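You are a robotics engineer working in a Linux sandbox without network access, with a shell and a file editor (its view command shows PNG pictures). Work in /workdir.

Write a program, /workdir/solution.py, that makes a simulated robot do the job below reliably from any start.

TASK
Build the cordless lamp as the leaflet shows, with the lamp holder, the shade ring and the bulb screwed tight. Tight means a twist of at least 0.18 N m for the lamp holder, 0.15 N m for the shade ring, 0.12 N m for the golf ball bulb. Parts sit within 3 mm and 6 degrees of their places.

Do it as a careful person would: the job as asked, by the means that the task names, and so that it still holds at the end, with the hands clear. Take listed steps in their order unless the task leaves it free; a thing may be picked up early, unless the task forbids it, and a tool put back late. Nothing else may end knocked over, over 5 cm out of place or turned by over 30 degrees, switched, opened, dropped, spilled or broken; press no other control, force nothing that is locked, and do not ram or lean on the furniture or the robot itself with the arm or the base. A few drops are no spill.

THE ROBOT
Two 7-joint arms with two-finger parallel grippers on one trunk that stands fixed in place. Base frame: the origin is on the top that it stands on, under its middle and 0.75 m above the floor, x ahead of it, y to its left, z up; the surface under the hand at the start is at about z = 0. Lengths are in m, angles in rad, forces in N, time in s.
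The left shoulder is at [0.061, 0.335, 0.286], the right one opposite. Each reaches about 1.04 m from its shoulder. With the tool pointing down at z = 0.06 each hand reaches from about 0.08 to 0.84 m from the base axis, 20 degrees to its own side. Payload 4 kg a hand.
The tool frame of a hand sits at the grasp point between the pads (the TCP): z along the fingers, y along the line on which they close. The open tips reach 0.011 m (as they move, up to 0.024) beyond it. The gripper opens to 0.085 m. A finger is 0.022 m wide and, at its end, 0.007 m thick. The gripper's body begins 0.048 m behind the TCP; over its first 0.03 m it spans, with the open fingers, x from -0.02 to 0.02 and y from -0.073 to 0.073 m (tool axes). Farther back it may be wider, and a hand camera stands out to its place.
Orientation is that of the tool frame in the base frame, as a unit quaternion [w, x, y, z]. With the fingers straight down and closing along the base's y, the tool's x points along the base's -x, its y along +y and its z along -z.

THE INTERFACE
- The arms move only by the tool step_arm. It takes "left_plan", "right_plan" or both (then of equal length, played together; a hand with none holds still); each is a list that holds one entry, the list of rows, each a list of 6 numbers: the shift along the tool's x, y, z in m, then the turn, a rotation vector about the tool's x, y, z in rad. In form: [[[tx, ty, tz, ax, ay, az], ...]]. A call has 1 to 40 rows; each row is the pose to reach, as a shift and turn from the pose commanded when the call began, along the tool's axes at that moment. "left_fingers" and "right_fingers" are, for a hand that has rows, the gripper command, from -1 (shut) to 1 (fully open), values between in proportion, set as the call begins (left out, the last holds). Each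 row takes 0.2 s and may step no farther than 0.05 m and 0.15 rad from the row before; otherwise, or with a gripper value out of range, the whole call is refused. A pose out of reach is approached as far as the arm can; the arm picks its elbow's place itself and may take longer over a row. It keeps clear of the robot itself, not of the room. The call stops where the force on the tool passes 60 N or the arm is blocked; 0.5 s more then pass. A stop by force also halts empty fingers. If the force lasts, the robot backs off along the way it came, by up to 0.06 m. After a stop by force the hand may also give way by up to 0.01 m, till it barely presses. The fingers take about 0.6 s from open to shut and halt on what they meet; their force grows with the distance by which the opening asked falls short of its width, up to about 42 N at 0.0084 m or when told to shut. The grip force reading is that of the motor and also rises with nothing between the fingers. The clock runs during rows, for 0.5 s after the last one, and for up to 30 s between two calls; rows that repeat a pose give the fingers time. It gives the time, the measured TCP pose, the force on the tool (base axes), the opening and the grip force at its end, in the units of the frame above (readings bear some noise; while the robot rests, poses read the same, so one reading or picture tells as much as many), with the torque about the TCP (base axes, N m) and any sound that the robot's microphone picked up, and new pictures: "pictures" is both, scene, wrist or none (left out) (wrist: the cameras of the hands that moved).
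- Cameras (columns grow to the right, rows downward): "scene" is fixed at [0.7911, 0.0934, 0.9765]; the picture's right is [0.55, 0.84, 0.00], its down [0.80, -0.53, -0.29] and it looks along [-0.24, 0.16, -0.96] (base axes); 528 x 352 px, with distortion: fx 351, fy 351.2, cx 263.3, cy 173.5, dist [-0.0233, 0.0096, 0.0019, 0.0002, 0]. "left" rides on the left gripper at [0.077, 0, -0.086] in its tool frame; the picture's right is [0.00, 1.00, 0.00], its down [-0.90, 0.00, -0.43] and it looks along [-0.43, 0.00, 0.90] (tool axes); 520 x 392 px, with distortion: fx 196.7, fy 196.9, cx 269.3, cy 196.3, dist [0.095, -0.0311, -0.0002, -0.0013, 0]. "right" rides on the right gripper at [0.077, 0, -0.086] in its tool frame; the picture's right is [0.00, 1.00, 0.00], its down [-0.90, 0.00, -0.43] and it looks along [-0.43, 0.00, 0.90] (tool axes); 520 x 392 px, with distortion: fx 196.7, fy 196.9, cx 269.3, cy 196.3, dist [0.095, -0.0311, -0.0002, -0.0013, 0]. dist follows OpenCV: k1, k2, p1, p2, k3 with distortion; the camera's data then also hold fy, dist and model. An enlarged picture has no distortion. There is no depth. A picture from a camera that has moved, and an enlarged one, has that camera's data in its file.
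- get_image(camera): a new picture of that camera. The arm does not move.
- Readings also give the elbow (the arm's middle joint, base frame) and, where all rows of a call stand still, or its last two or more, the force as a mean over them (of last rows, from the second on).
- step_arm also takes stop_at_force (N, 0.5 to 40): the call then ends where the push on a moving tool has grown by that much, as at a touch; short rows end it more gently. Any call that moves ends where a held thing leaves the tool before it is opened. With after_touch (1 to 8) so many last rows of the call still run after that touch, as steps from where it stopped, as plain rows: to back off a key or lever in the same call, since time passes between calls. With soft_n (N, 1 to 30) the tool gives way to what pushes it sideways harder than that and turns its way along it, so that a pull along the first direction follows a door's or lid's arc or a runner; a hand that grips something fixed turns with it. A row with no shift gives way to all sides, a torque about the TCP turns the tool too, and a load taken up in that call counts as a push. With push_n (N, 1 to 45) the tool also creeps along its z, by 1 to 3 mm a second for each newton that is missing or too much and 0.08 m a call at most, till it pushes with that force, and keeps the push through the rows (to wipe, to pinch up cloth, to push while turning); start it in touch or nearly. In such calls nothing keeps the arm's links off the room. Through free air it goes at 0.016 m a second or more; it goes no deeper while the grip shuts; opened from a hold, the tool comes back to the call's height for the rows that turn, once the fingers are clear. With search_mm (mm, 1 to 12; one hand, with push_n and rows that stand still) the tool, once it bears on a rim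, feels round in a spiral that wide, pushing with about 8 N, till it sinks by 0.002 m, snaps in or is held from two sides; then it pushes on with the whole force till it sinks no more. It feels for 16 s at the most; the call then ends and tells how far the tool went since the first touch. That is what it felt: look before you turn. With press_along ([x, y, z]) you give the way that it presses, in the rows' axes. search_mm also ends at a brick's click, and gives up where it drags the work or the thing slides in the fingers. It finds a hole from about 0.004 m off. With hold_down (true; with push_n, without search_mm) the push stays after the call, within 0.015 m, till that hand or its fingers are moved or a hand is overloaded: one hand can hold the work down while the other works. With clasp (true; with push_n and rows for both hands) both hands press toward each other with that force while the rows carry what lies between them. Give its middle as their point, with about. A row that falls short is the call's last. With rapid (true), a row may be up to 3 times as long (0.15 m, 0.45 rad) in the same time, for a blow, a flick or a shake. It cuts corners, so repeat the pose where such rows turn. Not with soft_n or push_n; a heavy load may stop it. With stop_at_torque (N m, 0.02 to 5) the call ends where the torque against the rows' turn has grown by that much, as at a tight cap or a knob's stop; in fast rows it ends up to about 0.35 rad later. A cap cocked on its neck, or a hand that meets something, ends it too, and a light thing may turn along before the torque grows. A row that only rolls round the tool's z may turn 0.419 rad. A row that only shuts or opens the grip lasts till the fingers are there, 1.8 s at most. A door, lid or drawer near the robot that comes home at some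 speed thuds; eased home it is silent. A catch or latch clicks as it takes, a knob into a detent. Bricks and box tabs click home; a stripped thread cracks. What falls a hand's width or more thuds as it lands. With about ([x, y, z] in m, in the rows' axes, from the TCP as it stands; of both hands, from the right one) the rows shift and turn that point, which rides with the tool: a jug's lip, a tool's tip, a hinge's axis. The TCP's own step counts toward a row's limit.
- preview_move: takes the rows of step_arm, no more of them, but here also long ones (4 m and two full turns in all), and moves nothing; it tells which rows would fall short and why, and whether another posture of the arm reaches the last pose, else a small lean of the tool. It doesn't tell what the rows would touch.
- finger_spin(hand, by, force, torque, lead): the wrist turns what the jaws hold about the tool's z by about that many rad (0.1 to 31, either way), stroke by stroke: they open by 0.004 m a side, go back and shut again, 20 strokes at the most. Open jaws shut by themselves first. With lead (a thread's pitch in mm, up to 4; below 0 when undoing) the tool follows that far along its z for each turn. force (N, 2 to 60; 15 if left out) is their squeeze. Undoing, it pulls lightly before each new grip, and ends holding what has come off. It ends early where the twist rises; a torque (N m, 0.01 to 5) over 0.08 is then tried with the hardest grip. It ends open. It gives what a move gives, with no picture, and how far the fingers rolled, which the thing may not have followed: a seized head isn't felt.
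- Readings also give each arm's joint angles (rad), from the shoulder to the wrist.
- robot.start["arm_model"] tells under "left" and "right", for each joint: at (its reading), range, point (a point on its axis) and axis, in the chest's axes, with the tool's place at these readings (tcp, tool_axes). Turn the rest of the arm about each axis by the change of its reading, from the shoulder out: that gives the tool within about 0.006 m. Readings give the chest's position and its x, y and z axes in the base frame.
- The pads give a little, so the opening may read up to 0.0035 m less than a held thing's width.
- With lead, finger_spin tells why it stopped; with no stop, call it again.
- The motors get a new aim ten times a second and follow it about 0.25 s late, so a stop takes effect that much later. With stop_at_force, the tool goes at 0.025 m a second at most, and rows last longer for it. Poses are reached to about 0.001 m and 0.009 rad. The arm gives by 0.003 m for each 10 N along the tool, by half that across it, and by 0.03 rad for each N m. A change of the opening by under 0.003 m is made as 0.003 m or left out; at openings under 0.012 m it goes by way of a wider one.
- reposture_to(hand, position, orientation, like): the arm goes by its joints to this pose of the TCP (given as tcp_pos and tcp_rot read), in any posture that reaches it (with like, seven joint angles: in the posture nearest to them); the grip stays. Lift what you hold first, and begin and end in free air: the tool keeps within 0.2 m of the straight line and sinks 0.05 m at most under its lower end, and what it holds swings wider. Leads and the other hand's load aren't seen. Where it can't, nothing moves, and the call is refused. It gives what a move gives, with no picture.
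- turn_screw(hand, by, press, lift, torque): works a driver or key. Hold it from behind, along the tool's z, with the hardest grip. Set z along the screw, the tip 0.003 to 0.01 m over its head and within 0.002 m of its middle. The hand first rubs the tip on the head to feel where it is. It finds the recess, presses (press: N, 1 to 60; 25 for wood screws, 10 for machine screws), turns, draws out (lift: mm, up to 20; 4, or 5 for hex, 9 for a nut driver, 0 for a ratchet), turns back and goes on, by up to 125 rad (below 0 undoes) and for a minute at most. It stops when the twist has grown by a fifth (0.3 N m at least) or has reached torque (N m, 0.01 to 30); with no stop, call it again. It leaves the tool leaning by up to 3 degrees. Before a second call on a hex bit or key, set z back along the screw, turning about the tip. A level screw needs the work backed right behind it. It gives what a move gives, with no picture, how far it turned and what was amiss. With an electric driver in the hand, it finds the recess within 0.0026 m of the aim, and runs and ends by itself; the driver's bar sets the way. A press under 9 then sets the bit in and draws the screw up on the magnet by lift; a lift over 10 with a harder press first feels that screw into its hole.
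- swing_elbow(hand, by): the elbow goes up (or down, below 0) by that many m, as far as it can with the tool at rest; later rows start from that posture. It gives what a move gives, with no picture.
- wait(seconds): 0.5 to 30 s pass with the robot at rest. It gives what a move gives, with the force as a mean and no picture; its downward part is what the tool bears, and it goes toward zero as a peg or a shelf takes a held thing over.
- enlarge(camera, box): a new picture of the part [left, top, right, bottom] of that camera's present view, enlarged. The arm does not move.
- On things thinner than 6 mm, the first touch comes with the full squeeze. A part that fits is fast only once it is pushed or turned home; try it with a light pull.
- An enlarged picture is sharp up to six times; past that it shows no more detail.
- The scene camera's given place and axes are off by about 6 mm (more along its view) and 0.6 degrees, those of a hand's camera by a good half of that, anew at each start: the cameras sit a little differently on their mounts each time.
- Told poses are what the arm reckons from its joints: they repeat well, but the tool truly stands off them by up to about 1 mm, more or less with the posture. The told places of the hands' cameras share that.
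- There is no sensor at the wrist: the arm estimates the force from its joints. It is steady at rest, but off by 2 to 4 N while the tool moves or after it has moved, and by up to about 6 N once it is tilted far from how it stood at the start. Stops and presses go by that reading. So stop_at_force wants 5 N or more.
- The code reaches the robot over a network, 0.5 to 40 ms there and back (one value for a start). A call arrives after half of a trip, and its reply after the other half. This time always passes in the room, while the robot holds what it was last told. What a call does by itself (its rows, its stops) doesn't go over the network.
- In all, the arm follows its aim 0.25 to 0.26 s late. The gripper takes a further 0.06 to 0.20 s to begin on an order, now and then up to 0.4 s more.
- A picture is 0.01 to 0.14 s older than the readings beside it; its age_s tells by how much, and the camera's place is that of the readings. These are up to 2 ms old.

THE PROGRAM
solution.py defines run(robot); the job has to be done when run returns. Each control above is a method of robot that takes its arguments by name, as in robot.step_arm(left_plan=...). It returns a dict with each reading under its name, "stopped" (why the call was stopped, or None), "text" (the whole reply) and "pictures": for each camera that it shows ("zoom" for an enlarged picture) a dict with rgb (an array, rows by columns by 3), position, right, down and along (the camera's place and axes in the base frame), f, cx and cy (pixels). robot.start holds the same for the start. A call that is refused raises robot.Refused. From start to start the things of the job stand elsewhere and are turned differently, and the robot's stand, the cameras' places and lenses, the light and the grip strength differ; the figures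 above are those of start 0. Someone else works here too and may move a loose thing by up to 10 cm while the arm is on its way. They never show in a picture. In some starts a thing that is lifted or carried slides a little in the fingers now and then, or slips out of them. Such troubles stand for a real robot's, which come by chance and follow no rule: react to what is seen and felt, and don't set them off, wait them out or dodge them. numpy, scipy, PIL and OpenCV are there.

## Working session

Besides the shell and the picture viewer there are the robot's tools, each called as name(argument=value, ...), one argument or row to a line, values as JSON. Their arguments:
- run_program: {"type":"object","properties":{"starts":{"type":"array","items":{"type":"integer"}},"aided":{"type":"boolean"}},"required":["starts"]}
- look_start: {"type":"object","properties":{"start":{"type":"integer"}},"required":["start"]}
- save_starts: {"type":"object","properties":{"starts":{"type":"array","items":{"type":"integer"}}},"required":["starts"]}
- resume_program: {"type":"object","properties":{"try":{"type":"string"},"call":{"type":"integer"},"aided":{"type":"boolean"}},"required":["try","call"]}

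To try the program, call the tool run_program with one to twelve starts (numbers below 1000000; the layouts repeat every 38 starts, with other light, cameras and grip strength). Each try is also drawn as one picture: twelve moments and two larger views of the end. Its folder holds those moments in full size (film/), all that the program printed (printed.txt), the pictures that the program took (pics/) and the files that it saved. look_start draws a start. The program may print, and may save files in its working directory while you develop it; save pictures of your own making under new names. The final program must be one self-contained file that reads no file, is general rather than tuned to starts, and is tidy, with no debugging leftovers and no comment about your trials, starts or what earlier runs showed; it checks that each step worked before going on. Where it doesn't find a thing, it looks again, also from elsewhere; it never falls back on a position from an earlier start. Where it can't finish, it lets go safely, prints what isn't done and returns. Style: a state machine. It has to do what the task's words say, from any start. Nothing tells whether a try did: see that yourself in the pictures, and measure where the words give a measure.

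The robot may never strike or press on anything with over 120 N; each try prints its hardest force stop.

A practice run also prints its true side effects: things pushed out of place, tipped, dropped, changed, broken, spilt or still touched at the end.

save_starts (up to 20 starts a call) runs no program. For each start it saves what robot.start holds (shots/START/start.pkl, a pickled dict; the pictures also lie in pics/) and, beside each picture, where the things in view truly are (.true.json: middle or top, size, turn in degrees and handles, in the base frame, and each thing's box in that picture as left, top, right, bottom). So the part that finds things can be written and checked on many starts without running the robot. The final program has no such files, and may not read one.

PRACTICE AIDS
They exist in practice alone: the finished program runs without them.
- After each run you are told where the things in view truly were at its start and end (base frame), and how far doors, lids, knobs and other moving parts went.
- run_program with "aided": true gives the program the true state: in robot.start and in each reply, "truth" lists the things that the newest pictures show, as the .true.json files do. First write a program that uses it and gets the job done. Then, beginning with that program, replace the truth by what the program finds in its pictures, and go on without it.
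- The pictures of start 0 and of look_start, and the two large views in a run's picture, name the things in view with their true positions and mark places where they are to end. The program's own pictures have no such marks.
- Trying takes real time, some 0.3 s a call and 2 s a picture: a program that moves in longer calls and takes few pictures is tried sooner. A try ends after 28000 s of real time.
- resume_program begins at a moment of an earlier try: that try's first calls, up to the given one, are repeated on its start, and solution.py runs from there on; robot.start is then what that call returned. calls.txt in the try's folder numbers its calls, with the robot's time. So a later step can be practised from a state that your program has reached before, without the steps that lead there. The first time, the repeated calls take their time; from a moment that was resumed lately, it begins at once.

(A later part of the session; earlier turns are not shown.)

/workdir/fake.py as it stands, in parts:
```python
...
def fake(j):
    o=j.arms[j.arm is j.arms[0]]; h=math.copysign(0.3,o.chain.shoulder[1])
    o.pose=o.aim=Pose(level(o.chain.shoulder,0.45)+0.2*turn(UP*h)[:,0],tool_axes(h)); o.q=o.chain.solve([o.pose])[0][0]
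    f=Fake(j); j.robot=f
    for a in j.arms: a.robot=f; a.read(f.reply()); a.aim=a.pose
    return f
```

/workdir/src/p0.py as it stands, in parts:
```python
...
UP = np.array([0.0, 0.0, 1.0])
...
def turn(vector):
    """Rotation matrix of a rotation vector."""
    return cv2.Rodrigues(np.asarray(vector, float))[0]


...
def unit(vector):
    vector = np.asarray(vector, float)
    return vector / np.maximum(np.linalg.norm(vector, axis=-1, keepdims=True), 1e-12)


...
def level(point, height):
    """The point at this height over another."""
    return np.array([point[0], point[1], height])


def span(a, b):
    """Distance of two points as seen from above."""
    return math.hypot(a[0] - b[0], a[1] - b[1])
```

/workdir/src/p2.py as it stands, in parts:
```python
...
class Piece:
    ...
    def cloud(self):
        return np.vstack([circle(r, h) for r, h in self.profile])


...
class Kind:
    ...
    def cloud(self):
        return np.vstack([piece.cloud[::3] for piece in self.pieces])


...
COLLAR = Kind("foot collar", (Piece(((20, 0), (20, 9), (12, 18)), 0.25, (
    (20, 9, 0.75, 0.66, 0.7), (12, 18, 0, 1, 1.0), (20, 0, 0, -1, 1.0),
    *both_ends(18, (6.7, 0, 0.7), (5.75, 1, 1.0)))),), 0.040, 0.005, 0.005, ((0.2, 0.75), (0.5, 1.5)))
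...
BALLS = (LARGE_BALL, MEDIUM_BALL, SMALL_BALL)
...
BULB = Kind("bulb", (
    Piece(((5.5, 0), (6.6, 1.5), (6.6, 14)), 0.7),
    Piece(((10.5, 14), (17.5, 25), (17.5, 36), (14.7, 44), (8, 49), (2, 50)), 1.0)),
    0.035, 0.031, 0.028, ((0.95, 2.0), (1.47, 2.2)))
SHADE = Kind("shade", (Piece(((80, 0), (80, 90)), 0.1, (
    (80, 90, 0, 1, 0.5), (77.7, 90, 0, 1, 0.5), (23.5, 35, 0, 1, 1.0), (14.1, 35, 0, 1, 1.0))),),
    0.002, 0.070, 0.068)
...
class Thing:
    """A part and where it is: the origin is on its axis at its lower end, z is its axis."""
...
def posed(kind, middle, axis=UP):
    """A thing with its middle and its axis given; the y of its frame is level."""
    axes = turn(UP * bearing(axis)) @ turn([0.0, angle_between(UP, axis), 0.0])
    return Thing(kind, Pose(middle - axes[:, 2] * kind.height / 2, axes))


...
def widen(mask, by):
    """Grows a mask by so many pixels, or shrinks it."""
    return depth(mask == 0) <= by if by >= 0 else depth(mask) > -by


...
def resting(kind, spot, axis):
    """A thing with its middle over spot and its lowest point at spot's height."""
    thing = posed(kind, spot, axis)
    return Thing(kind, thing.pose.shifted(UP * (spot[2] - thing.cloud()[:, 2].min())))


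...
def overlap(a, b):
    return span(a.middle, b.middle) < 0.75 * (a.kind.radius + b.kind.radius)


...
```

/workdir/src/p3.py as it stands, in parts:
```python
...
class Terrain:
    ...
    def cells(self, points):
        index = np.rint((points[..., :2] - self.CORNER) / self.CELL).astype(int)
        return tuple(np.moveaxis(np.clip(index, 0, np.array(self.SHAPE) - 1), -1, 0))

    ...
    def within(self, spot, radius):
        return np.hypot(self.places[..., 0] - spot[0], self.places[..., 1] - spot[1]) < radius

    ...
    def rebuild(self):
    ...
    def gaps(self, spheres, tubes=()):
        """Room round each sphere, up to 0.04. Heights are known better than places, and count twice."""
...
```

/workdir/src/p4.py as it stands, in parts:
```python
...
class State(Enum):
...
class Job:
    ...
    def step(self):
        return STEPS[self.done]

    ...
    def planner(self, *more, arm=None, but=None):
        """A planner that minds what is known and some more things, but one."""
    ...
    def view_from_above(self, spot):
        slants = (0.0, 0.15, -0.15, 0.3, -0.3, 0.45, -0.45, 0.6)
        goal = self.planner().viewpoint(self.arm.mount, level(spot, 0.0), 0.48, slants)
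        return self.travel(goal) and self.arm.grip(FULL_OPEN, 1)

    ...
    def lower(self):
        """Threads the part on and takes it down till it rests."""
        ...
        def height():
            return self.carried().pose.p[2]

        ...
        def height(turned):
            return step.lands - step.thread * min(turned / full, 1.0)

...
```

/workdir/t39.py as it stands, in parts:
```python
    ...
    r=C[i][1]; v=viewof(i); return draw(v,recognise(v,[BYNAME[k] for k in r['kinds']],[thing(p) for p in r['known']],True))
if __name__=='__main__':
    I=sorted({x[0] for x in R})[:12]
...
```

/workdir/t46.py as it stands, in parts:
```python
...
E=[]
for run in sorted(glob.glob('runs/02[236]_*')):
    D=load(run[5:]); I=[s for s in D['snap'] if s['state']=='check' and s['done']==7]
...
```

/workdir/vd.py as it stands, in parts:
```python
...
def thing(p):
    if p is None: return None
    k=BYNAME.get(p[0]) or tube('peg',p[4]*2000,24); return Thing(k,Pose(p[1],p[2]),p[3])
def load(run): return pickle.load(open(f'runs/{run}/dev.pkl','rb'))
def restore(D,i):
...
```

```bash
cd /workdir && cat > fz.py <<'E'
# planner fuzz: fz.py SEED N [steps]: random places and stances, kinematic robot, perfect eyes
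from fake import *
from multiprocessing import Pool
cv2.setNumThreads(1)
RUNS=[r[5:] for r in sorted(glob.glob('runs/02[236]_*')) if r[5:]!='022_start11']
@lru_cache(None)
def data(run):
    D=load(run); D['rec']=None; return D
def case(seed,steps=(0,0,1,2,6,7,8,9,10,10),verbose=False):
    rng=np.random.default_rng(seed); run=RUNS[rng.integers(len(RUNS))]; d=steps[rng.integers(len(steps))]; D=data(run)
    j=restore(D,[i for i,s in enumerate(D['snap']) if s['state']=='grasp' and s['done']==d][0]); k=j.step.kind; old=j.target
    j.loose=[t for t in j.loose if t is not old]; T=j.terrain; inner=widen(T.table,-(k.radius+.01)/T.CELL)&(T.layers[0][1]>k.radius)
    u=rng.random(); lean=math.pi/2 if k is BULB or u<.45 else math.pi if u<.6 and k is COLLAR else 0.0
    if k in BALLS and lean: lean=rng.uniform(.3,1.57)
    if k is SHADE: lean=0.0
    for _ in range(300):
        spot=old.middle+turn(UP*rng.uniform(0,7))[:,0]*(.13 if lean else .1)*rng.random()**.5; spot=level(spot,T.height(spot))
        t=resting(k,spot,turn(UP*rng.uniform(0,7))@[math.sin(lean),0,math.cos(lean)]); c=t.cloud()+UP*.002
        if inner[T.cells(spot)] and T.labels[T.cells(spot)] and T.gaps(np.c_[c,np.zeros(len(c))],j.planner().tubes).min()>0 and not any(overlap(t,o) for o in j.loose): break
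    else: return None
    t.score=1.0; j.target=t; j.loose.append(t); T.scanned|=T.within(spot,.12); T.rebuild(); j.arm.gauge=0; j.arm.width=.085
    f=fake(j); trail=[]; tr=j.travel
    def travel(*a,**kw):
        r=tr(*a,**kw)
        if not r: trail.append('x')
        return r
    def measure(thing,reach,*a):
        if thing is j.target or reach==0.01: thing=Thing(thing.kind,posed(thing.kind,thing.middle+rng.normal(0,.001,3)*[1,1,0],unit(thing.axis+rng.normal(0,.04 if lean else 0,3))).pose if k is not SHADE else thing.pose)
        return Thing(thing.kind,thing.pose,.9),None
    def scan(spot,half,aside=0.0):
        if j.view_from_above(spot+aside): T.scanned|=T.within(spot,half-.03); T.pending&=~T.within(spot,half); T.rebuild()
    st=j.stroke; j.stroke=lambda *a:(st(*a),.5)[1]
    j.travel,j.measure,j.scan,j.inspect,j.seated,j.find_dot=travel,measure,scan,j.holding,lambda p:True,lambda:None
    j.examine=lambda:State.GRASP
    s=State.GRASP
    while j.done==d and s is not State.GIVE_UP:
        j.visits[d,s]+=1; trail.append(s.name[:3])
        if j.visits[d,s]>j.MOST_VISITS: break
        if verbose and verbose(j,s): return j
        s=getattr(j,s.name.lower())()
    return dict(seed=seed,run=run,kind=k.name,lean=round(math.degrees(lean)),ok=j.done>d,reach=round(span(spot,j.arm.chain.shoulder),2),lamp=round(span(spot,j.axis),2),trail=' '.join(trail).replace(' x','x'),worst=round(float(min(f.worst.values())),2))
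if __name__=='__main__':
    from functools import partial
    seeds=range(int(sys.argv[1]),int(sys.argv[1])+int(sys.argv[2])) if sys.argv[1]!='l' else eval(sys.argv[2])
    R=[r for r in Pool(2).map(partial(case,steps=eval(sys.argv[3])) if len(sys.argv)>3 else case,seeds,1) if r]
    for r in sorted(R,key=lambda r:r['kind']):
        if not r['ok']: print(*[str(v)[:60] for k,v in r.items() if k!='ok'])
    print(sum(r['ok'] for r in R),'of',len(R),'with failed travel',sum('x' in r['trail'] for r in R),[r['seed'] for r in R if not r['ok']])
E
export OMP_NUM_THREADS=1 OPENBLAS_NUM_THREADS=1; time timeout 560 python3 fz.py 0 300
```

```text
real	9m20.019s
user	0m0.326s
sys	0m0.034s
```

```bash
cd /workdir && ps aux | grep -v grep | grep python | head; ls; wc -l src/*.py; cat mk.sh
```

```text
__pycache__
dev.py
dv.py
ed.py
fake.py
fz.py
lg.sh
mk.sh
mont.py
old
pics
ps.py
runs
scans.pkl
shots
solution.py
src
st.py
start0
t1.py
t10.py
t11.py
t12.py
t13.py
t14.py
t15.py
t16.py
t17.py
t18.py
t19.py
t2.py
t20.py
t21.py
t22.py
t23.py
t24.py
t25.py
t3.py
t30.py
t31.py
t32.py
t33.py
t34.py
t35.py
t36.py
t37.py
t38.py
t39.py
t4.py
t40.py
t41.py
t42.py
t43.py
t44.py
t45.py
t46.py
t47.py
t48.py
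t49.py
t5.py
t50.py
t51.py
t6.py
t7.py
t8.py
t9.py
tw.py
v
vd.py
x1.py
xlib.py
xt.py
  105 src/p0.py
  188 src/p1.py
  547 src/p2.py
  348 src/p3.py
  620 src/p4.py
 1808 total
#!/bin/sh
# mk.sh [stop_after]: development build; mk.sh final: plain build
cd /workdir
cat src/p0.py src/p1.py src/p2.py src/p3.py src/p4.py > solution.py
if [ "$1" != final ]; then cat dev.py >> solution.py; echo "STOP_AFTER = ${1:-99}" >> solution.py; fi
python3 -m py_compile solution.py && wc -l solution.py
```

```bash
cd /workdir && cat src/p4.py
```

```text
# ----------------------------------------------------------------- the job

@dataclass(frozen=True)
class Step:
    """One picture of the leaflet. The heights are those of the part's lower end."""
    kind: Kind
    seat: float                     # where it belongs
    meets: float = 0.228            # where it first meets the lamp
    thread: float = 0.0             # how far it is screwed down
    pitch: float = 0.0
    twist: float = 0.0              # N m that count as tight
    reserve: float = 0.0            # N m more, to hold against the twist of later parts
    tilt: float = math.radians(50)  # of the hand; leaning, it passes the rod
    squeeze: float = 0.01           # how much narrower than the part the fingers are told to shut

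    @property
    def lands(self):
        return self.seat + self.thread


STEPS = (
    Step(COLLAR, 0.020), Step(LARGE_BALL, 0.038), Step(SPACER, 0.090), Step(MEDIUM_BALL, 0.102),
    Step(SPACER, 0.145), Step(SMALL_BALL, 0.157), Step(SLEEVE, 0.191),
    Step(HOLDER, 0.215, thread=0.006, pitch=0.0015, twist=0.18, reserve=0.16, tilt=0.0),
    Step(SHADE, 0.217, 0.240, tilt=0.0),
    Step(RING, 0.2527, 0.273, thread=0.006, pitch=0.002, twist=0.15, tilt=0.0),
    Step(BULB, 0.257, 0.273, thread=0.007, pitch=0.0028, twist=0.12, tilt=0.0, squeeze=0.006))
STROKE = 3.2        # rad that the wrist turns a part with one grip
NIP = 0.25          # and near its seat
TWIST_DOUBT = 0.05  # N m that the mean of three readings of the twist may be off
DRAG = 0.1          # rad that the shade turns along when ring and bulb are tightened
MEETING = np.array([0.59, 0.05, 0.46])  # where the hands meet when the left one does the work


class State(Enum):
    PARK = auto()
    FIND_LAMP = auto()
    CALIBRATE = auto()
    SURVEY = auto()
    FIND = auto()
    GRASP = auto()
    SET_DOWN = auto()
    REGRIP = auto()
    ALIGN = auto()
    LOWER = auto()
    SCREW = auto()
    CHECK = auto()
    RECOVER = auto()
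    FINISH = auto()
    GIVE_UP = auto()
    END = auto()


class Job:
    """The state machine. Each state is the method of its name, and returns the next state."""
    MOST_VISITS = 9  # to one state during one step

    def __init__(self, robot):
        self.robot = robot
        self.arms = [Arm(robot, side) for side in ("left", "right")]
        self.terrain = Terrain([place for arm in self.arms for place in (arm.chain.shoulder, arm.folded.p)])
        self.axis = None      # the foot of the lamp's axis
        self.dot = None       # the touch dot, from the axis
        self.done = 0         # steps that are finished
        self.loose = []       # things on the table
        self.target = None    # the part to take next
        self.held = None      # the part in the hand, in the tool frame
        self.taken = None     # and how it sat there at first
        self.doubted = []     # places where a close look belied the first
        self.turned = 0.0     # rad that the part has been screwed on
        self.toppled = False  # whether parts may have fallen over
        self.searching = False
        self.visits = Counter()

    def run(self):
        state = State.PARK
        while state is not State.END:
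            self.visits[self.done, state] += 1
            if self.visits[self.done, state] > self.MOST_VISITS:
                state = State.GIVE_UP
            try:
                state = getattr(self, state.name.lower())()
            except self.robot.Refused as refusal:
                print("Refused:", refusal)
                state = State.END if state in (State.GIVE_UP, State.FINISH) else State.RECOVER

    # What is known

    @property
    def step(self):
        return STEPS[self.done]

    def on_lamp(self, kind, height):
        """A part on the lamp's axis. Its x points away from the touch dot, as a spoke does in the leaflet."""
        heading = 0.0 if self.dot is None else bearing(-self.dot) + DRAG
        return Thing(kind, spun(heading).shifted(level(self.axis, height)))

    def lamp(self):
        """The lamp as far as it is built."""
        if self.axis is None:
            return []
        dot = [] if self.dot is None else [posed(TOUCH_DOT, level(self.axis + self.dot, 0.023))]
        return [self.on_lamp(BASE, 0.0), self.on_lamp(ROD, BASE.height), *dot,
                *(self.on_lamp(step.kind, step.seat) for step in STEPS[:self.done])]

    def planner(self, *more, arm=None, but=None):
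        """A planner that minds what is known and some more things, but one."""
        arm = arm or self.arm
        tubes = [(*each.chain.shoulder[:2], -1.0, 0.07, 0.36) for each in self.arms]
        if self.axis is not None:
            tubes += [(*each.pose.p[:2], -1.0, 0.12, 1.0) for each in self.arms if each is not arm]
        tubes += [tube for thing in [*self.lamp(), *self.loose, *more] if thing is not but for tube in columns(thing)]
        return Planner(arm.chain, self.terrain, tubes)

    def likeliest(self, things):
        """The thing among these that is most likely the next part."""
        def belief(thing):
            return thing.score * 0.9 ** sum(span(thing.middle, place) < 0.01 for place in self.doubted)

        return max((thing for thing in things if thing.kind is self.step.kind and belief(thing) > 0.5),
                   key=belief, default=None)

    def carried(self):
        """The held part in the base frame."""
        return Thing(self.held.kind, self.arm.pose @ self.held.pose)

    def present_grip(self):
        return Grip(self.held.pose.inverse, self.arm.gauge)

    def holding(self):
        return self.held is not None and self.arm.gripping()

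    def placement(self, planner, grip):
        step = self.step
        return planner.placement(self.on_lamp(step.kind, step.lands), grip, step.meets + 0.015 - step.lands)

    def plan_grasp(self, thing, to_fit=True):
        """A grasp with which the part can be fitted, or one that will do to move it."""
        planner = self.planner(thing) if abs(thing.axis[2]) > 0.7 else self.planner(but=thing)
        downward = angle_between(thing.axis, UP) * np.array([1, -1])
        if not to_fit:
            return planner.grasp(thing, downward, lambda grip: 0.0)
        if thing.kind is BULB:
            return planner.grasp(thing, downward, lambda grip: 0.0 if grip.passable else -np.inf)
        return planner.grasp(thing, [self.step.tilt], lambda grip: self.placement(planner, grip).merit)

    # Moving

    def travel(self, goal, arm=None, beside=()):
        """Goes to a pose through free air. True if it got there."""
        arm = arm or self.arm
        if goal is None:
            return False
        planner, shape = self.planner(*beside, arm=arm), hand_shape(round(max(arm.width, 0.0), 3))
        if self.held is not None and arm is self.arm:
            shape = np.vstack([shape, load_shape(self.held)])
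        for _ in range(2):
            if arm.pose.near(goal):
                break
            way = (planner.route(arm.pose, arm.q, goal, shape, 0.025)
                   or planner.route(arm.pose, arm.q, goal, shape, 0.006))
            if way is None:
                return False
            arm.aim = arm.pose
            if not arm.follow(way, settle=1) and arm.stopped:
                return False
            arm.straighten()
        return arm.pose.near(goal)

    def take(self, thing, width):
        """Closes the fingers on a thing. True if it is there."""
        if self.arm.close_on(width, self.step.squeeze):
            self.held = self.taken = Thing(thing.kind, self.arm.pose.inverse @ thing.pose)
        return self.arm.gripping()

    def let_go(self):
        """Opens the fingers a little and draws the hand straight up."""
        self.arm.grip(self.arm.gauge + (0.02 if self.step.kind is SHADE else 0.008), 3)
        self.held = None
        self.arm.follow([self.arm.aim.shifted(UP * 0.04)], 0.012)

    def rest(self, arm):
        """Folds an arm over its own foot."""
        return self.travel(arm.folded, arm)

    # Looking

    def view_from_above(self, spot):
        slants = (0.0, 0.15, -0.15, 0.3, -0.3, 0.45, -0.45, 0.6)
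        goal = self.planner().viewpoint(self.arm.mount, level(spot, 0.0), 0.48, slants)
        return self.travel(goal) and self.arm.grip(FULL_OPEN, 1)

    def scan(self, spot, half, aside=0.0):
        """Looks at the table round a spot, and notes what stands there now."""
        if not self.view_from_above(spot + aside):
            return
        view = self.arm.look(level(spot, 0.01), half)
        outside = [thing for thing in self.loose if not view.holds(view.project(thing.cloud()), -3).all()]
        known = self.lamp() + outside
        parts = recognise(view, list(dict.fromkeys(step.kind for step in STEPS[self.done:])), known, self.toppled)
        self.terrain.paint(view, known + parts, sharp=True)
        self.terrain.paint(self.arm.look(), known + parts, sharp=False)
        others = clutter(view, known + parts)
        half_hidden = [thing for thing in self.loose if thing.score and any(overlap(thing, other) for other in others)]
        self.loose = apart([self.grounded(part, view) for part in parts] + outside + half_hidden + others)

    def grounded(self, thing, view):
        """Moves a thing along the line of sight till it rests on the table or the tray."""
        ray = thing.middle - view.frame.p
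        drop = self.terrain.height(thing.middle) - thing.cloud()[:, 2].min()
        return Thing(thing.kind, thing.pose.shifted(ray * drop / ray[2]), thing.score)

    def measure(self, thing, reach, rise=0.0002, lean=0.002):
        """A close look at a thing that should be within reach of its expected place."""
        view = self.arm.look(thing.middle, max(thing.kind.radius, thing.kind.height / 2, 0.014) + reach + 0.008)
        return best_fit([thing], view, reach, rise, lean), view

    def centre_on(self, part, reach=0.012):
        """Takes the lamp's axis from a look at a part on it. True if the part is there."""
        seen, _ = self.measure(part, reach)
        if seen.score > 0.43:
            self.axis = level(seen.middle, 0.0)
        return seen.score > 0.43

    def relocate(self):
        """Looks far round for the lamp, which may have been moved. True if it is found."""
        return self.centre_on(max(self.lamp(), key=lambda thing: thing.kind.radius), 0.11)

    def seated(self, part):
        """Whether a part is at its place: seen at a slant, a wrong height shows as a shift against the lamp."""
        seen, view = self.measure(part, 0.008)
        under = best_fit([self.lamp()[-1 if self.done else 0]], view, 0.008, 0.0002, 0.002)
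        return seen.score > 0.35 and min(span(seen.middle, self.axis), span(seen.middle, under.middle)) < 0.0035

    def find_dot(self):
        """Looks down past the stem for the touch dot, first on the side where it was."""
        for angle in (0.0, 2.1, -2.1):
            base = self.on_lamp(BASE, 0.0)
            if self.view_from_above((base.pose @ spun(angle)).to_base(np.array([-0.09, 0.0, 0.0]))):
                base, view = self.measure(base, 0.006)
                brightness, dot = darkest_dot(view, base)
                if brightness < 0.85:
                    self.dot = dot
                    return

    def lamp_top(self):
        """The part of the lamp that the next part is fitted over."""
        for step in STEPS[:self.done]:
            if step.kind is HOLDER:
                return self.on_lamp(HOLDER_TOP, step.seat + HOLDER.height - HOLDER_TOP.height)
        return self.on_lamp(ROD_TIP, BASE.height + ROD.height - ROD_TIP.height)

    def sight(self, heading, tilt):
        """Measures where the lamp's axis is, looking past the held part; if it isn't there, far round."""
        axes, ray = tool_axes(heading, tilt), tool_axes(heading, 0.6 * tilt)[:, 2]
        shape = np.vstack([hand_shape(self.arm.gauge), load_shape(self.held)])
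        lowest = ((shape[:, :3] - self.arm.mount.p) @ axes[2] - shape[:, 3]).min()
        height = max(thing.cloud()[:, 2].max() for thing in self.lamp()) + 0.02 - lowest
        believed = self.axis
        for wide in (False, True, False):
            top = self.lamp_top()
            camera = top.middle + ray * (height - top.middle[2]) / ray[2]
            if not self.travel(Pose(camera - axes @ self.arm.mount.p, axes)):
                break
            if wide:
                self.relocate()
            elif self.centre_on(top):
                return True
        self.axis = believed
        return False

    def inspect(self):
        """Measures how the part sits in the fingers. False if it isn't there."""
        if not self.holding():
            return False
        arm, kind = self.arm, self.held.kind
        view = arm.look(self.carried().middle, max(kind.radius, kind.height / 2) + 0.012)
        pads = Pose(UP * (tip_reach(arm.gauge) - 0.009), np.eye(3))
        guesses = [Thing(kind, arm.pose @ pads @ Pose(np.zeros(3), turn([0.0, angle, 0.0]))
                         @ pads.inverse @ self.held.pose) for angle in (0.0, -0.15, 0.15, -0.35, 0.35)]
        seen = best_fit(guesses, view, 0.008, 0.0012, 0.03, 0.12)
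        if kind is SHADE:
            seen = spoked(seen, view)
        if seen.score > 0.35:
            # One picture tells little of depth, but a part that slides in the fingers goes straight down.
            ray = unit(seen.middle - view.frame.p)
            off = (arm.pose.to_base(self.taken.middle) - seen.middle)[:2] @ ray[:2] / (ray[:2] @ ray[:2] + 0.15)
            pose = seen.pose.shifted(ray * np.clip(off, -0.003, 0.003))
            self.held = Thing(kind, arm.pose.inverse @ pose, seen.score)
        return True

    # The states

    def park(self):
        if not all(self.rest(arm) for arm in self.arms):
            return State.PARK
        return State.FIND_LAMP

    def find_lamp(self):
        """The lamp stands between the trays; the nearer arm does the work."""
        picture = self.robot.get_image(camera="scene")["pictures"]["scene"]
        scene = View(picture, camera_frame(picture))
        green = np.argwhere(widen(scene.green, -3))[:, ::-1]
        middle = scene.on_level(green if len(green) else scene.size / 2, 0.0).mean(0)
        for shift in [np.zeros(3)] + [0.3 * way for way in around(6, math.pi / 2)]:
            arm = min(self.arms, key=lambda arm: span(arm.chain.shoulder, middle + shift))
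            if arm is not self.arm and not self.rest(self.arm):
                continue
            self.arm = arm
            if self.view_from_above(middle + shift):
                view = arm.look()
                for base in recognise(view, [BASE]):
                    base, close = self.measure(self.grounded(base, view), 0.02, rise=0.01)
                    if base.score > 0.6:
                        self.axis = level(self.grounded(base, close).middle, 0.0)
                        return State.CALIBRATE
        return State.FIND_LAMP

    def calibrate(self):
        """Finds how the hand's camera sits by looking at the lamp from several sides."""
        arm, sightings, dots = self.arm, [], []
        base, tip = self.on_lamp(BASE, 0.0), self.lamp_top()
        outward = bearing(self.axis - arm.chain.shoulder) + 0.3 * math.sin(self.visits[0, State.CALIBRATE] - 1)
        arm.mount_error = spun(0.0)
        for heading, tilt, aside in ((1.9, 0.0, 0.0), (1.3, 0.87, 0.0), (0.0, 0.0, 0.09),
                                     (0.0, 0.0, -0.09), (-1.3, 0.87, 0.0), (-1.9, 0.0, 0.0)):
            axes = tool_axes(outward + heading, tilt)
            if not self.travel(Pose(tip.middle + UP * 0.08 + axes @ [0.0, aside, -0.011], axes)):
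                continue
            seen, view = self.measure(tip, 0.02)
            if seen.score > 0.45:
                sightings.append((view.frame, seen.at(ROD_TIP.height), tip.at(ROD_TIP.height)[2]))
            if tilt == 0:
                seen, view = self.measure(base, 0.02, rise=0.01)
                if seen.score > 0.6:
                    sightings.append((view.frame, seen.at(0.014), 0.014))
                    dots.append(darkest_dot(view, seen))
        found = mount_error(sightings)
        if found is None:
            return State.FIND_LAMP
        arm.mount_error, self.axis = found
        self.dot = min(dots, key=lambda dot: dot[0])[1] if dots else None
        self.scan(self.axis, 0.19)
        return State.SURVEY

    def survey(self):
        """Looks over the table, piece by piece."""
        while (spot := self.terrain.next_pending(self.searching)) is not None:
            self.scan(spot, 0.19)
            if self.searching and self.likeliest(self.loose):
                break
        return State.FIND

    def find(self):
        """Looks afresh for the next part where it was last seen, each time from another side."""
        known = self.likeliest(self.loose)
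        if known is None:
            if self.visits[self.done, State.SURVEY] > 2:
                return State.GIVE_UP
            self.terrain.pending = self.terrain.within(self.axis, 0.55)
            self.searching = self.toppled = True
            return State.SURVEY
        earlier = self.visits[self.done, State.FIND] - 1
        self.scan(known.middle, 0.15, 0.05 * min(earlier, 1) * turn(UP * 2.4 * earlier)[:, 0])
        self.target = self.likeliest(thing for thing in self.loose if span(thing.middle, known.middle) < 0.05)
        return State.GRASP if self.target else State.FIND

    def grasp(self):
        """Hovers over the part, measures it once more, and takes it."""
        arm, target, kind = self.arm, self.target, self.target.kind
        plan, onward = self.plan_grasp(target), State.ALIGN
        if not plan:
            plan, onward = self.plan_grasp(target, to_fit=False), State.SET_DOWN
        if not plan or not self.travel(plan.pose.shifted(UP * Planner.HOVER)):
            return State.FIND
        arm.grip(plan.opening, 2)
        upright = target.axis[2] > 0.98 and kind not in BALLS
        seen, _ = self.measure(posed(kind, target.middle) if upright else target, 0.01, 0.0004,
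                               0.003 if upright else 0.1)
        if seen.score < 0.45 - 0.02 * len(self.doubted) or span(seen.middle, target.middle) > 0.007:
            self.doubted.append(target.middle)
            self.toppled = True
            return State.FIND
        if angle_between(target.axis, seen.axis) > 0.3:
            target.pose = seen.pose
            return State.GRASP
        correction = swing(target.axis, seen.axis)
        pose = Pose(seen.middle + correction @ (plan.pose.p - target.middle), correction @ plan.pose.R)
        arm.aim = arm.pose
        if not (arm.follow([pose.shifted(UP * Planner.HOVER)]) and arm.feel_to(pose.shifted(UP * 0.01), 0.005)
                and arm.feel_to(pose, 0.0025)):
            arm.follow([pose.shifted(UP * Planner.HOVER)], 0.012)
            return State.FIND
        if kind.two_way and seen.axis @ arm.pose.R[:, 2] > 0:
            seen = posed(kind, seen.middle, -seen.axis)
        if not self.take(seen, plan.width):
            self.let_go()
            return State.FIND
        self.loose = [thing for thing in self.loose if thing is not target]
        arm.follow([arm.aim.shifted(UP * 0.035)], 0.007, settle=1)
        return onward if self.inspect() else State.RECOVER

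    def put_down(self, suits):
        """Puts the held part on a free spot of the table where it suits."""
        kind, planner = self.held.kind, self.planner()
        axes = [UP] * (kind is not BULB) + around(8, math.pi / 2) * (kind is not SHADE)
        for spot, axis in sorted(product(planner.free_spots(kind, self.arm.pose.p)[:20:2], axes),
                                 key=lambda choice: choice[1][2] < 0.5):
            thing = resting(kind, spot, axis)
            plan = planner.placement(thing, self.present_grip(), planner.HOVER)
            if plan and suits(thing) and self.travel(plan.pose.shifted(UP * 0.02)):
                self.arm.feel_to(plan.pose.shifted(UP * -0.002), 0.0015)
                self.let_go()
                thing.score = 1.0
                self.loose.append(thing)
                return True
            if not self.holding():
                break
        return False

    def set_down(self):
        """Moves a part that can't be fitted from this grip to where it can be taken anew."""
        for least in (1.0, -np.inf):
            if self.put_down(lambda thing: self.plan_grasp(thing).merit > least):
                return State.FIND
            if not self.holding():
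                return State.RECOVER
        return State.GIVE_UP

    def regrip(self):
        """The other hand holds the bulb by its cap while this one moves round to the globe's top."""
        arm, grip = self.arm, self.present_grip().pose
        helper, side = self.arms[arm is self.arms[0]], np.sign(arm.chain.shoulder[1])
        meeting = posed(BULB, MEETING * [1, side, 1], [0.25, side, 0.0]).pose @ spun(-0.5 * side)
        crossed = meeting @ spun(-side * math.pi / 2)
        waiting = crossed.shifted(-0.15 * crossed.R[:, 2])
        there = self.travel(meeting @ spun(-bearing(grip.R[:, 2])) @ grip)
        arm.straighten(0.03)
        if there and self.travel(waiting, helper) and helper.grip(0.045, 2) and self.inspect():
            bulb = self.carried()
            cap = Pose(bulb.at(0.011 - tip_reach(CAP_WIDTH)), swing(crossed.R[:, 2], bulb.axis) @ crossed.R)
            top = Pose(bulb.at(next(grips(BULB, 0.0)).pose.p[2]), swing(arm.pose.R[:, 2], -bulb.axis) @ arm.pose.R)
            clear = cap.shifted(-0.03 * bulb.axis)
            if helper.follow([clear], 0.02) and helper.feel_to(cap, 0.004) and helper.close_on(CAP_WIDTH, 0.006):
                arm.grip(BULB.width + 0.016, 3)
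                arm.follow([top], settle=2)
                self.take(bulb, BULB.width)
            helper.grip(0.045, 3)
            helper.follow([clear, waiting], 0.015)
        self.rest(helper)
        return State.ALIGN if self.inspect() else State.RECOVER

    def align(self):
        """Brings the part over the lamp, with its axis on the lamp's."""
        arm, step, grip = self.arm, self.step, self.present_grip()
        if step.kind is BULB and (abs(grip.tilt) > 0.35 or not grip.passable):
            return State.REGRIP if grip.passable else State.SET_DOWN
        plan = self.placement(self.planner(), grip)
        if not plan:
            return State.SET_DOWN
        aside = 0.3 * math.sin(2.4 * (self.visits[self.done, State.ALIGN] - 1))
        if not (self.sight(bearing(plan.pose.R[:, 0]) + aside, max(grip.tilt, 0.0))
                and self.travel(self.coaxial(plan.pose, step.meets + 0.015))):
            return State.ALIGN if self.holding() else State.RECOVER
        for _ in range(3):
            if not self.inspect():
                return State.RECOVER
            goal = self.coaxial(arm.pose, step.meets + 0.008)
            settled = span(goal.p, arm.pose.p) < 0.002 and angle_between(self.carried().axis, UP) < 0.04
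            arm.aim = arm.pose
            arm.follow([goal], 0.005, settle=1)
            if settled:
                break
        return State.LOWER

    def coaxial(self, pose, height):
        """The tool pose next to this one that holds the part upright at a height on the lamp's axis."""
        axes = swing(pose.R @ self.held.axis, UP) @ pose.R
        if self.held.kind is SHADE:
            spokes_off = bearing(self.on_lamp(SHADE, height).pose.R[:, 0]) - bearing(axes @ self.held.pose.R[:, 0])
            axes = turn(UP * np.clip(wrap(3 * spokes_off) / 3, -0.15, 0.15)) @ axes
        return Pose(level(self.axis, height) - axes @ self.held.pose.p, axes)

    def lower(self):
        """Threads the part on and takes it down till it rests."""
        arm, step = self.arm, self.step
        start = arm.aim
        again = State.ALIGN if self.visits[self.done, State.LOWER] % 3 else State.SET_DOWN

        def at(height, aside=0.0):
            return start.shifted(aside + UP * (height - step.meets - 0.008))

        def height():
            return self.carried().pose.p[2]

        entered = max(step.meets - 0.008, step.lands + 0.002)
        for aside in [np.zeros(3)] + [0.0015 * way for way in around(6, math.pi / 2)]:
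            arm.follow([at(step.meets + 0.004, aside)], 0.004)
            if arm.feel_to(at(entered, aside), 0.0015) or not self.holding():
                break
            arm.follow([at(step.meets + 0.004, aside)], 0.004)
        else:
            arm.follow([at(step.meets + 0.015)], 0.01)
            return again
        for _ in range(4):
            if not self.holding() or height() < step.lands + 0.006:
                break
            arm.feel_to(at(step.lands + 0.004, aside / 2), 0.005)
        if not self.holding():
            return State.RECOVER
        arm.feel_to(at(step.lands - 0.003, aside / 2), 0.001)
        if height() > step.lands + (0.012 if step.tilt else 0.004):
            arm.follow([at(step.meets + 0.015)], 0.01)
            return again
        self.let_go()
        self.turned = 0.0
        return State.SCREW if step.thread else State.CHECK

    def screw(self):
        """Turns the part on in long strokes, and near its seat in short ones till it is tight."""
        arm, step, kind = self.arm, self.step, self.step.kind
        full, tight = 2 * math.pi * step.thread / step.pitch, step.twist + TWIST_DOUBT
        grip = spun(bearing(self.axis - arm.chain.shoulder) + STROKE / 2) @ next(grips(kind, 0.0)).pose

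        def height(turned):
            return step.lands - step.thread * min(turned / full, 1.0)

        part = self.on_lamp(kind, height(self.turned))
        if not self.travel(grip.shifted(part.pose.p + UP * 0.05), beside=[part]):
            return State.SCREW
        arm.grip(kind.width + 0.012, 2)
        seen = self.centre_on(part)
        pose = grip.shifted(level(self.axis, height(self.turned)))
        arm.aim = arm.pose
        going = arm.follow([pose.shifted(UP * 0.05)]) and arm.feel_to(pose, 0.004)
        wrist, twist, readings = 0.0, 0.0, []
        while going and twist < tight + step.reserve and len(readings) < 8:
            angle = float(np.clip(full - NIP - self.turned, NIP, STROKE))
            if wrist + angle > STROKE + NIP:
                arm.roll(-wrist, 0.4)
                wrist = 0.0
            if not arm.close_on(kind.width, step.squeeze):
                break
            sink = height(self.turned) - height(self.turned + angle)
            reading = self.stroke(angle, sink, 0.001 * min(len(readings), 4))
            wrist, self.turned = wrist + angle, self.turned + angle
            if self.turned > full - NIP / 2:
                readings.append(reading)
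            if len(readings) >= 3:
                twist = max(twist, np.mean(readings[-3:]))
        self.let_go()
        self.centre_on(self.on_lamp(kind, step.seat))
        if twist >= tight:
            return State.CHECK
        return State.SCREW if self.turned or seen and self.visits[self.done, State.SCREW] % 3 else State.FIND

    def stroke(self, angle, sink, push):
        """One turn of the wrist. Gives the twist at its end: what falls away as the fingers open.

        The push keeps the base from turning on the table.
        """
        arm = self.arm
        arm.roll(angle, 0.4 if angle > 2 * NIP else 0.1, sink + push)
        loaded = arm.moment[2]
        arm.grip(arm.gauge + 0.008, 3)
        twist = loaded - arm.moment[2]
        if push:
            arm.follow([arm.aim.shifted(UP * push)])
        return twist

    def check(self):
        """Looks whether the part is at its place, if need be from several sides."""
        step = self.step
        for slants in ((0.6, 0.45), (-0.45, -0.3), (0.3, 0.15), (0.45, 0.6)):
            part, distance = self.on_lamp(step.kind, step.seat), max(0.26, 0.4 - step.seat)
            if self.travel(self.planner(part).viewpoint(self.arm.mount, part.middle, distance, slants), beside=[part]):
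                if self.seated(part):
                    self.done += 1
                    self.doubted, self.toppled, self.turned = [], False, 0.0
                    if step.kind is HOLDER:
                        self.find_dot()
                    return State.FIND if self.done < len(STEPS) else State.FINISH
                if self.relocate() and span(self.axis, part.middle) < 0.006:
                    self.axis = level(part.middle, 0.0)  # not moved, and the close look was the surer one
        self.toppled = True
        return State.FIND

    def recover(self):
        """After a part has left the fingers: it is either on the lamp or somewhere on the table."""
        if self.axis is None:
            return State.PARK
        if self.holding():
            return State.ALIGN
        lost_at = self.carried().middle if self.held else self.arm.pose.p
        self.let_go()
        self.toppled = True
        if span(lost_at, self.axis) < 0.02:
            return State.SCREW if self.step.thread else State.CHECK
        self.scan(lost_at, 0.19)
        return State.FIND

    def finish(self):
        self.rest(self.arm)
        print("The lamp is built.")
        return State.END

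    def give_up(self):
        print("Not done:", ", ".join(step.kind.name for step in STEPS[self.done:]))
        if self.holding() and not self.put_down(lambda thing: True):
            self.arm.feel_to(self.arm.pose.shifted(UP * -self.carried().cloud()[:, 2].min()), 0.005)
            self.let_go()
        self.rest(self.arm)
        return State.END


def run(robot):
    Job(robot).run()
```

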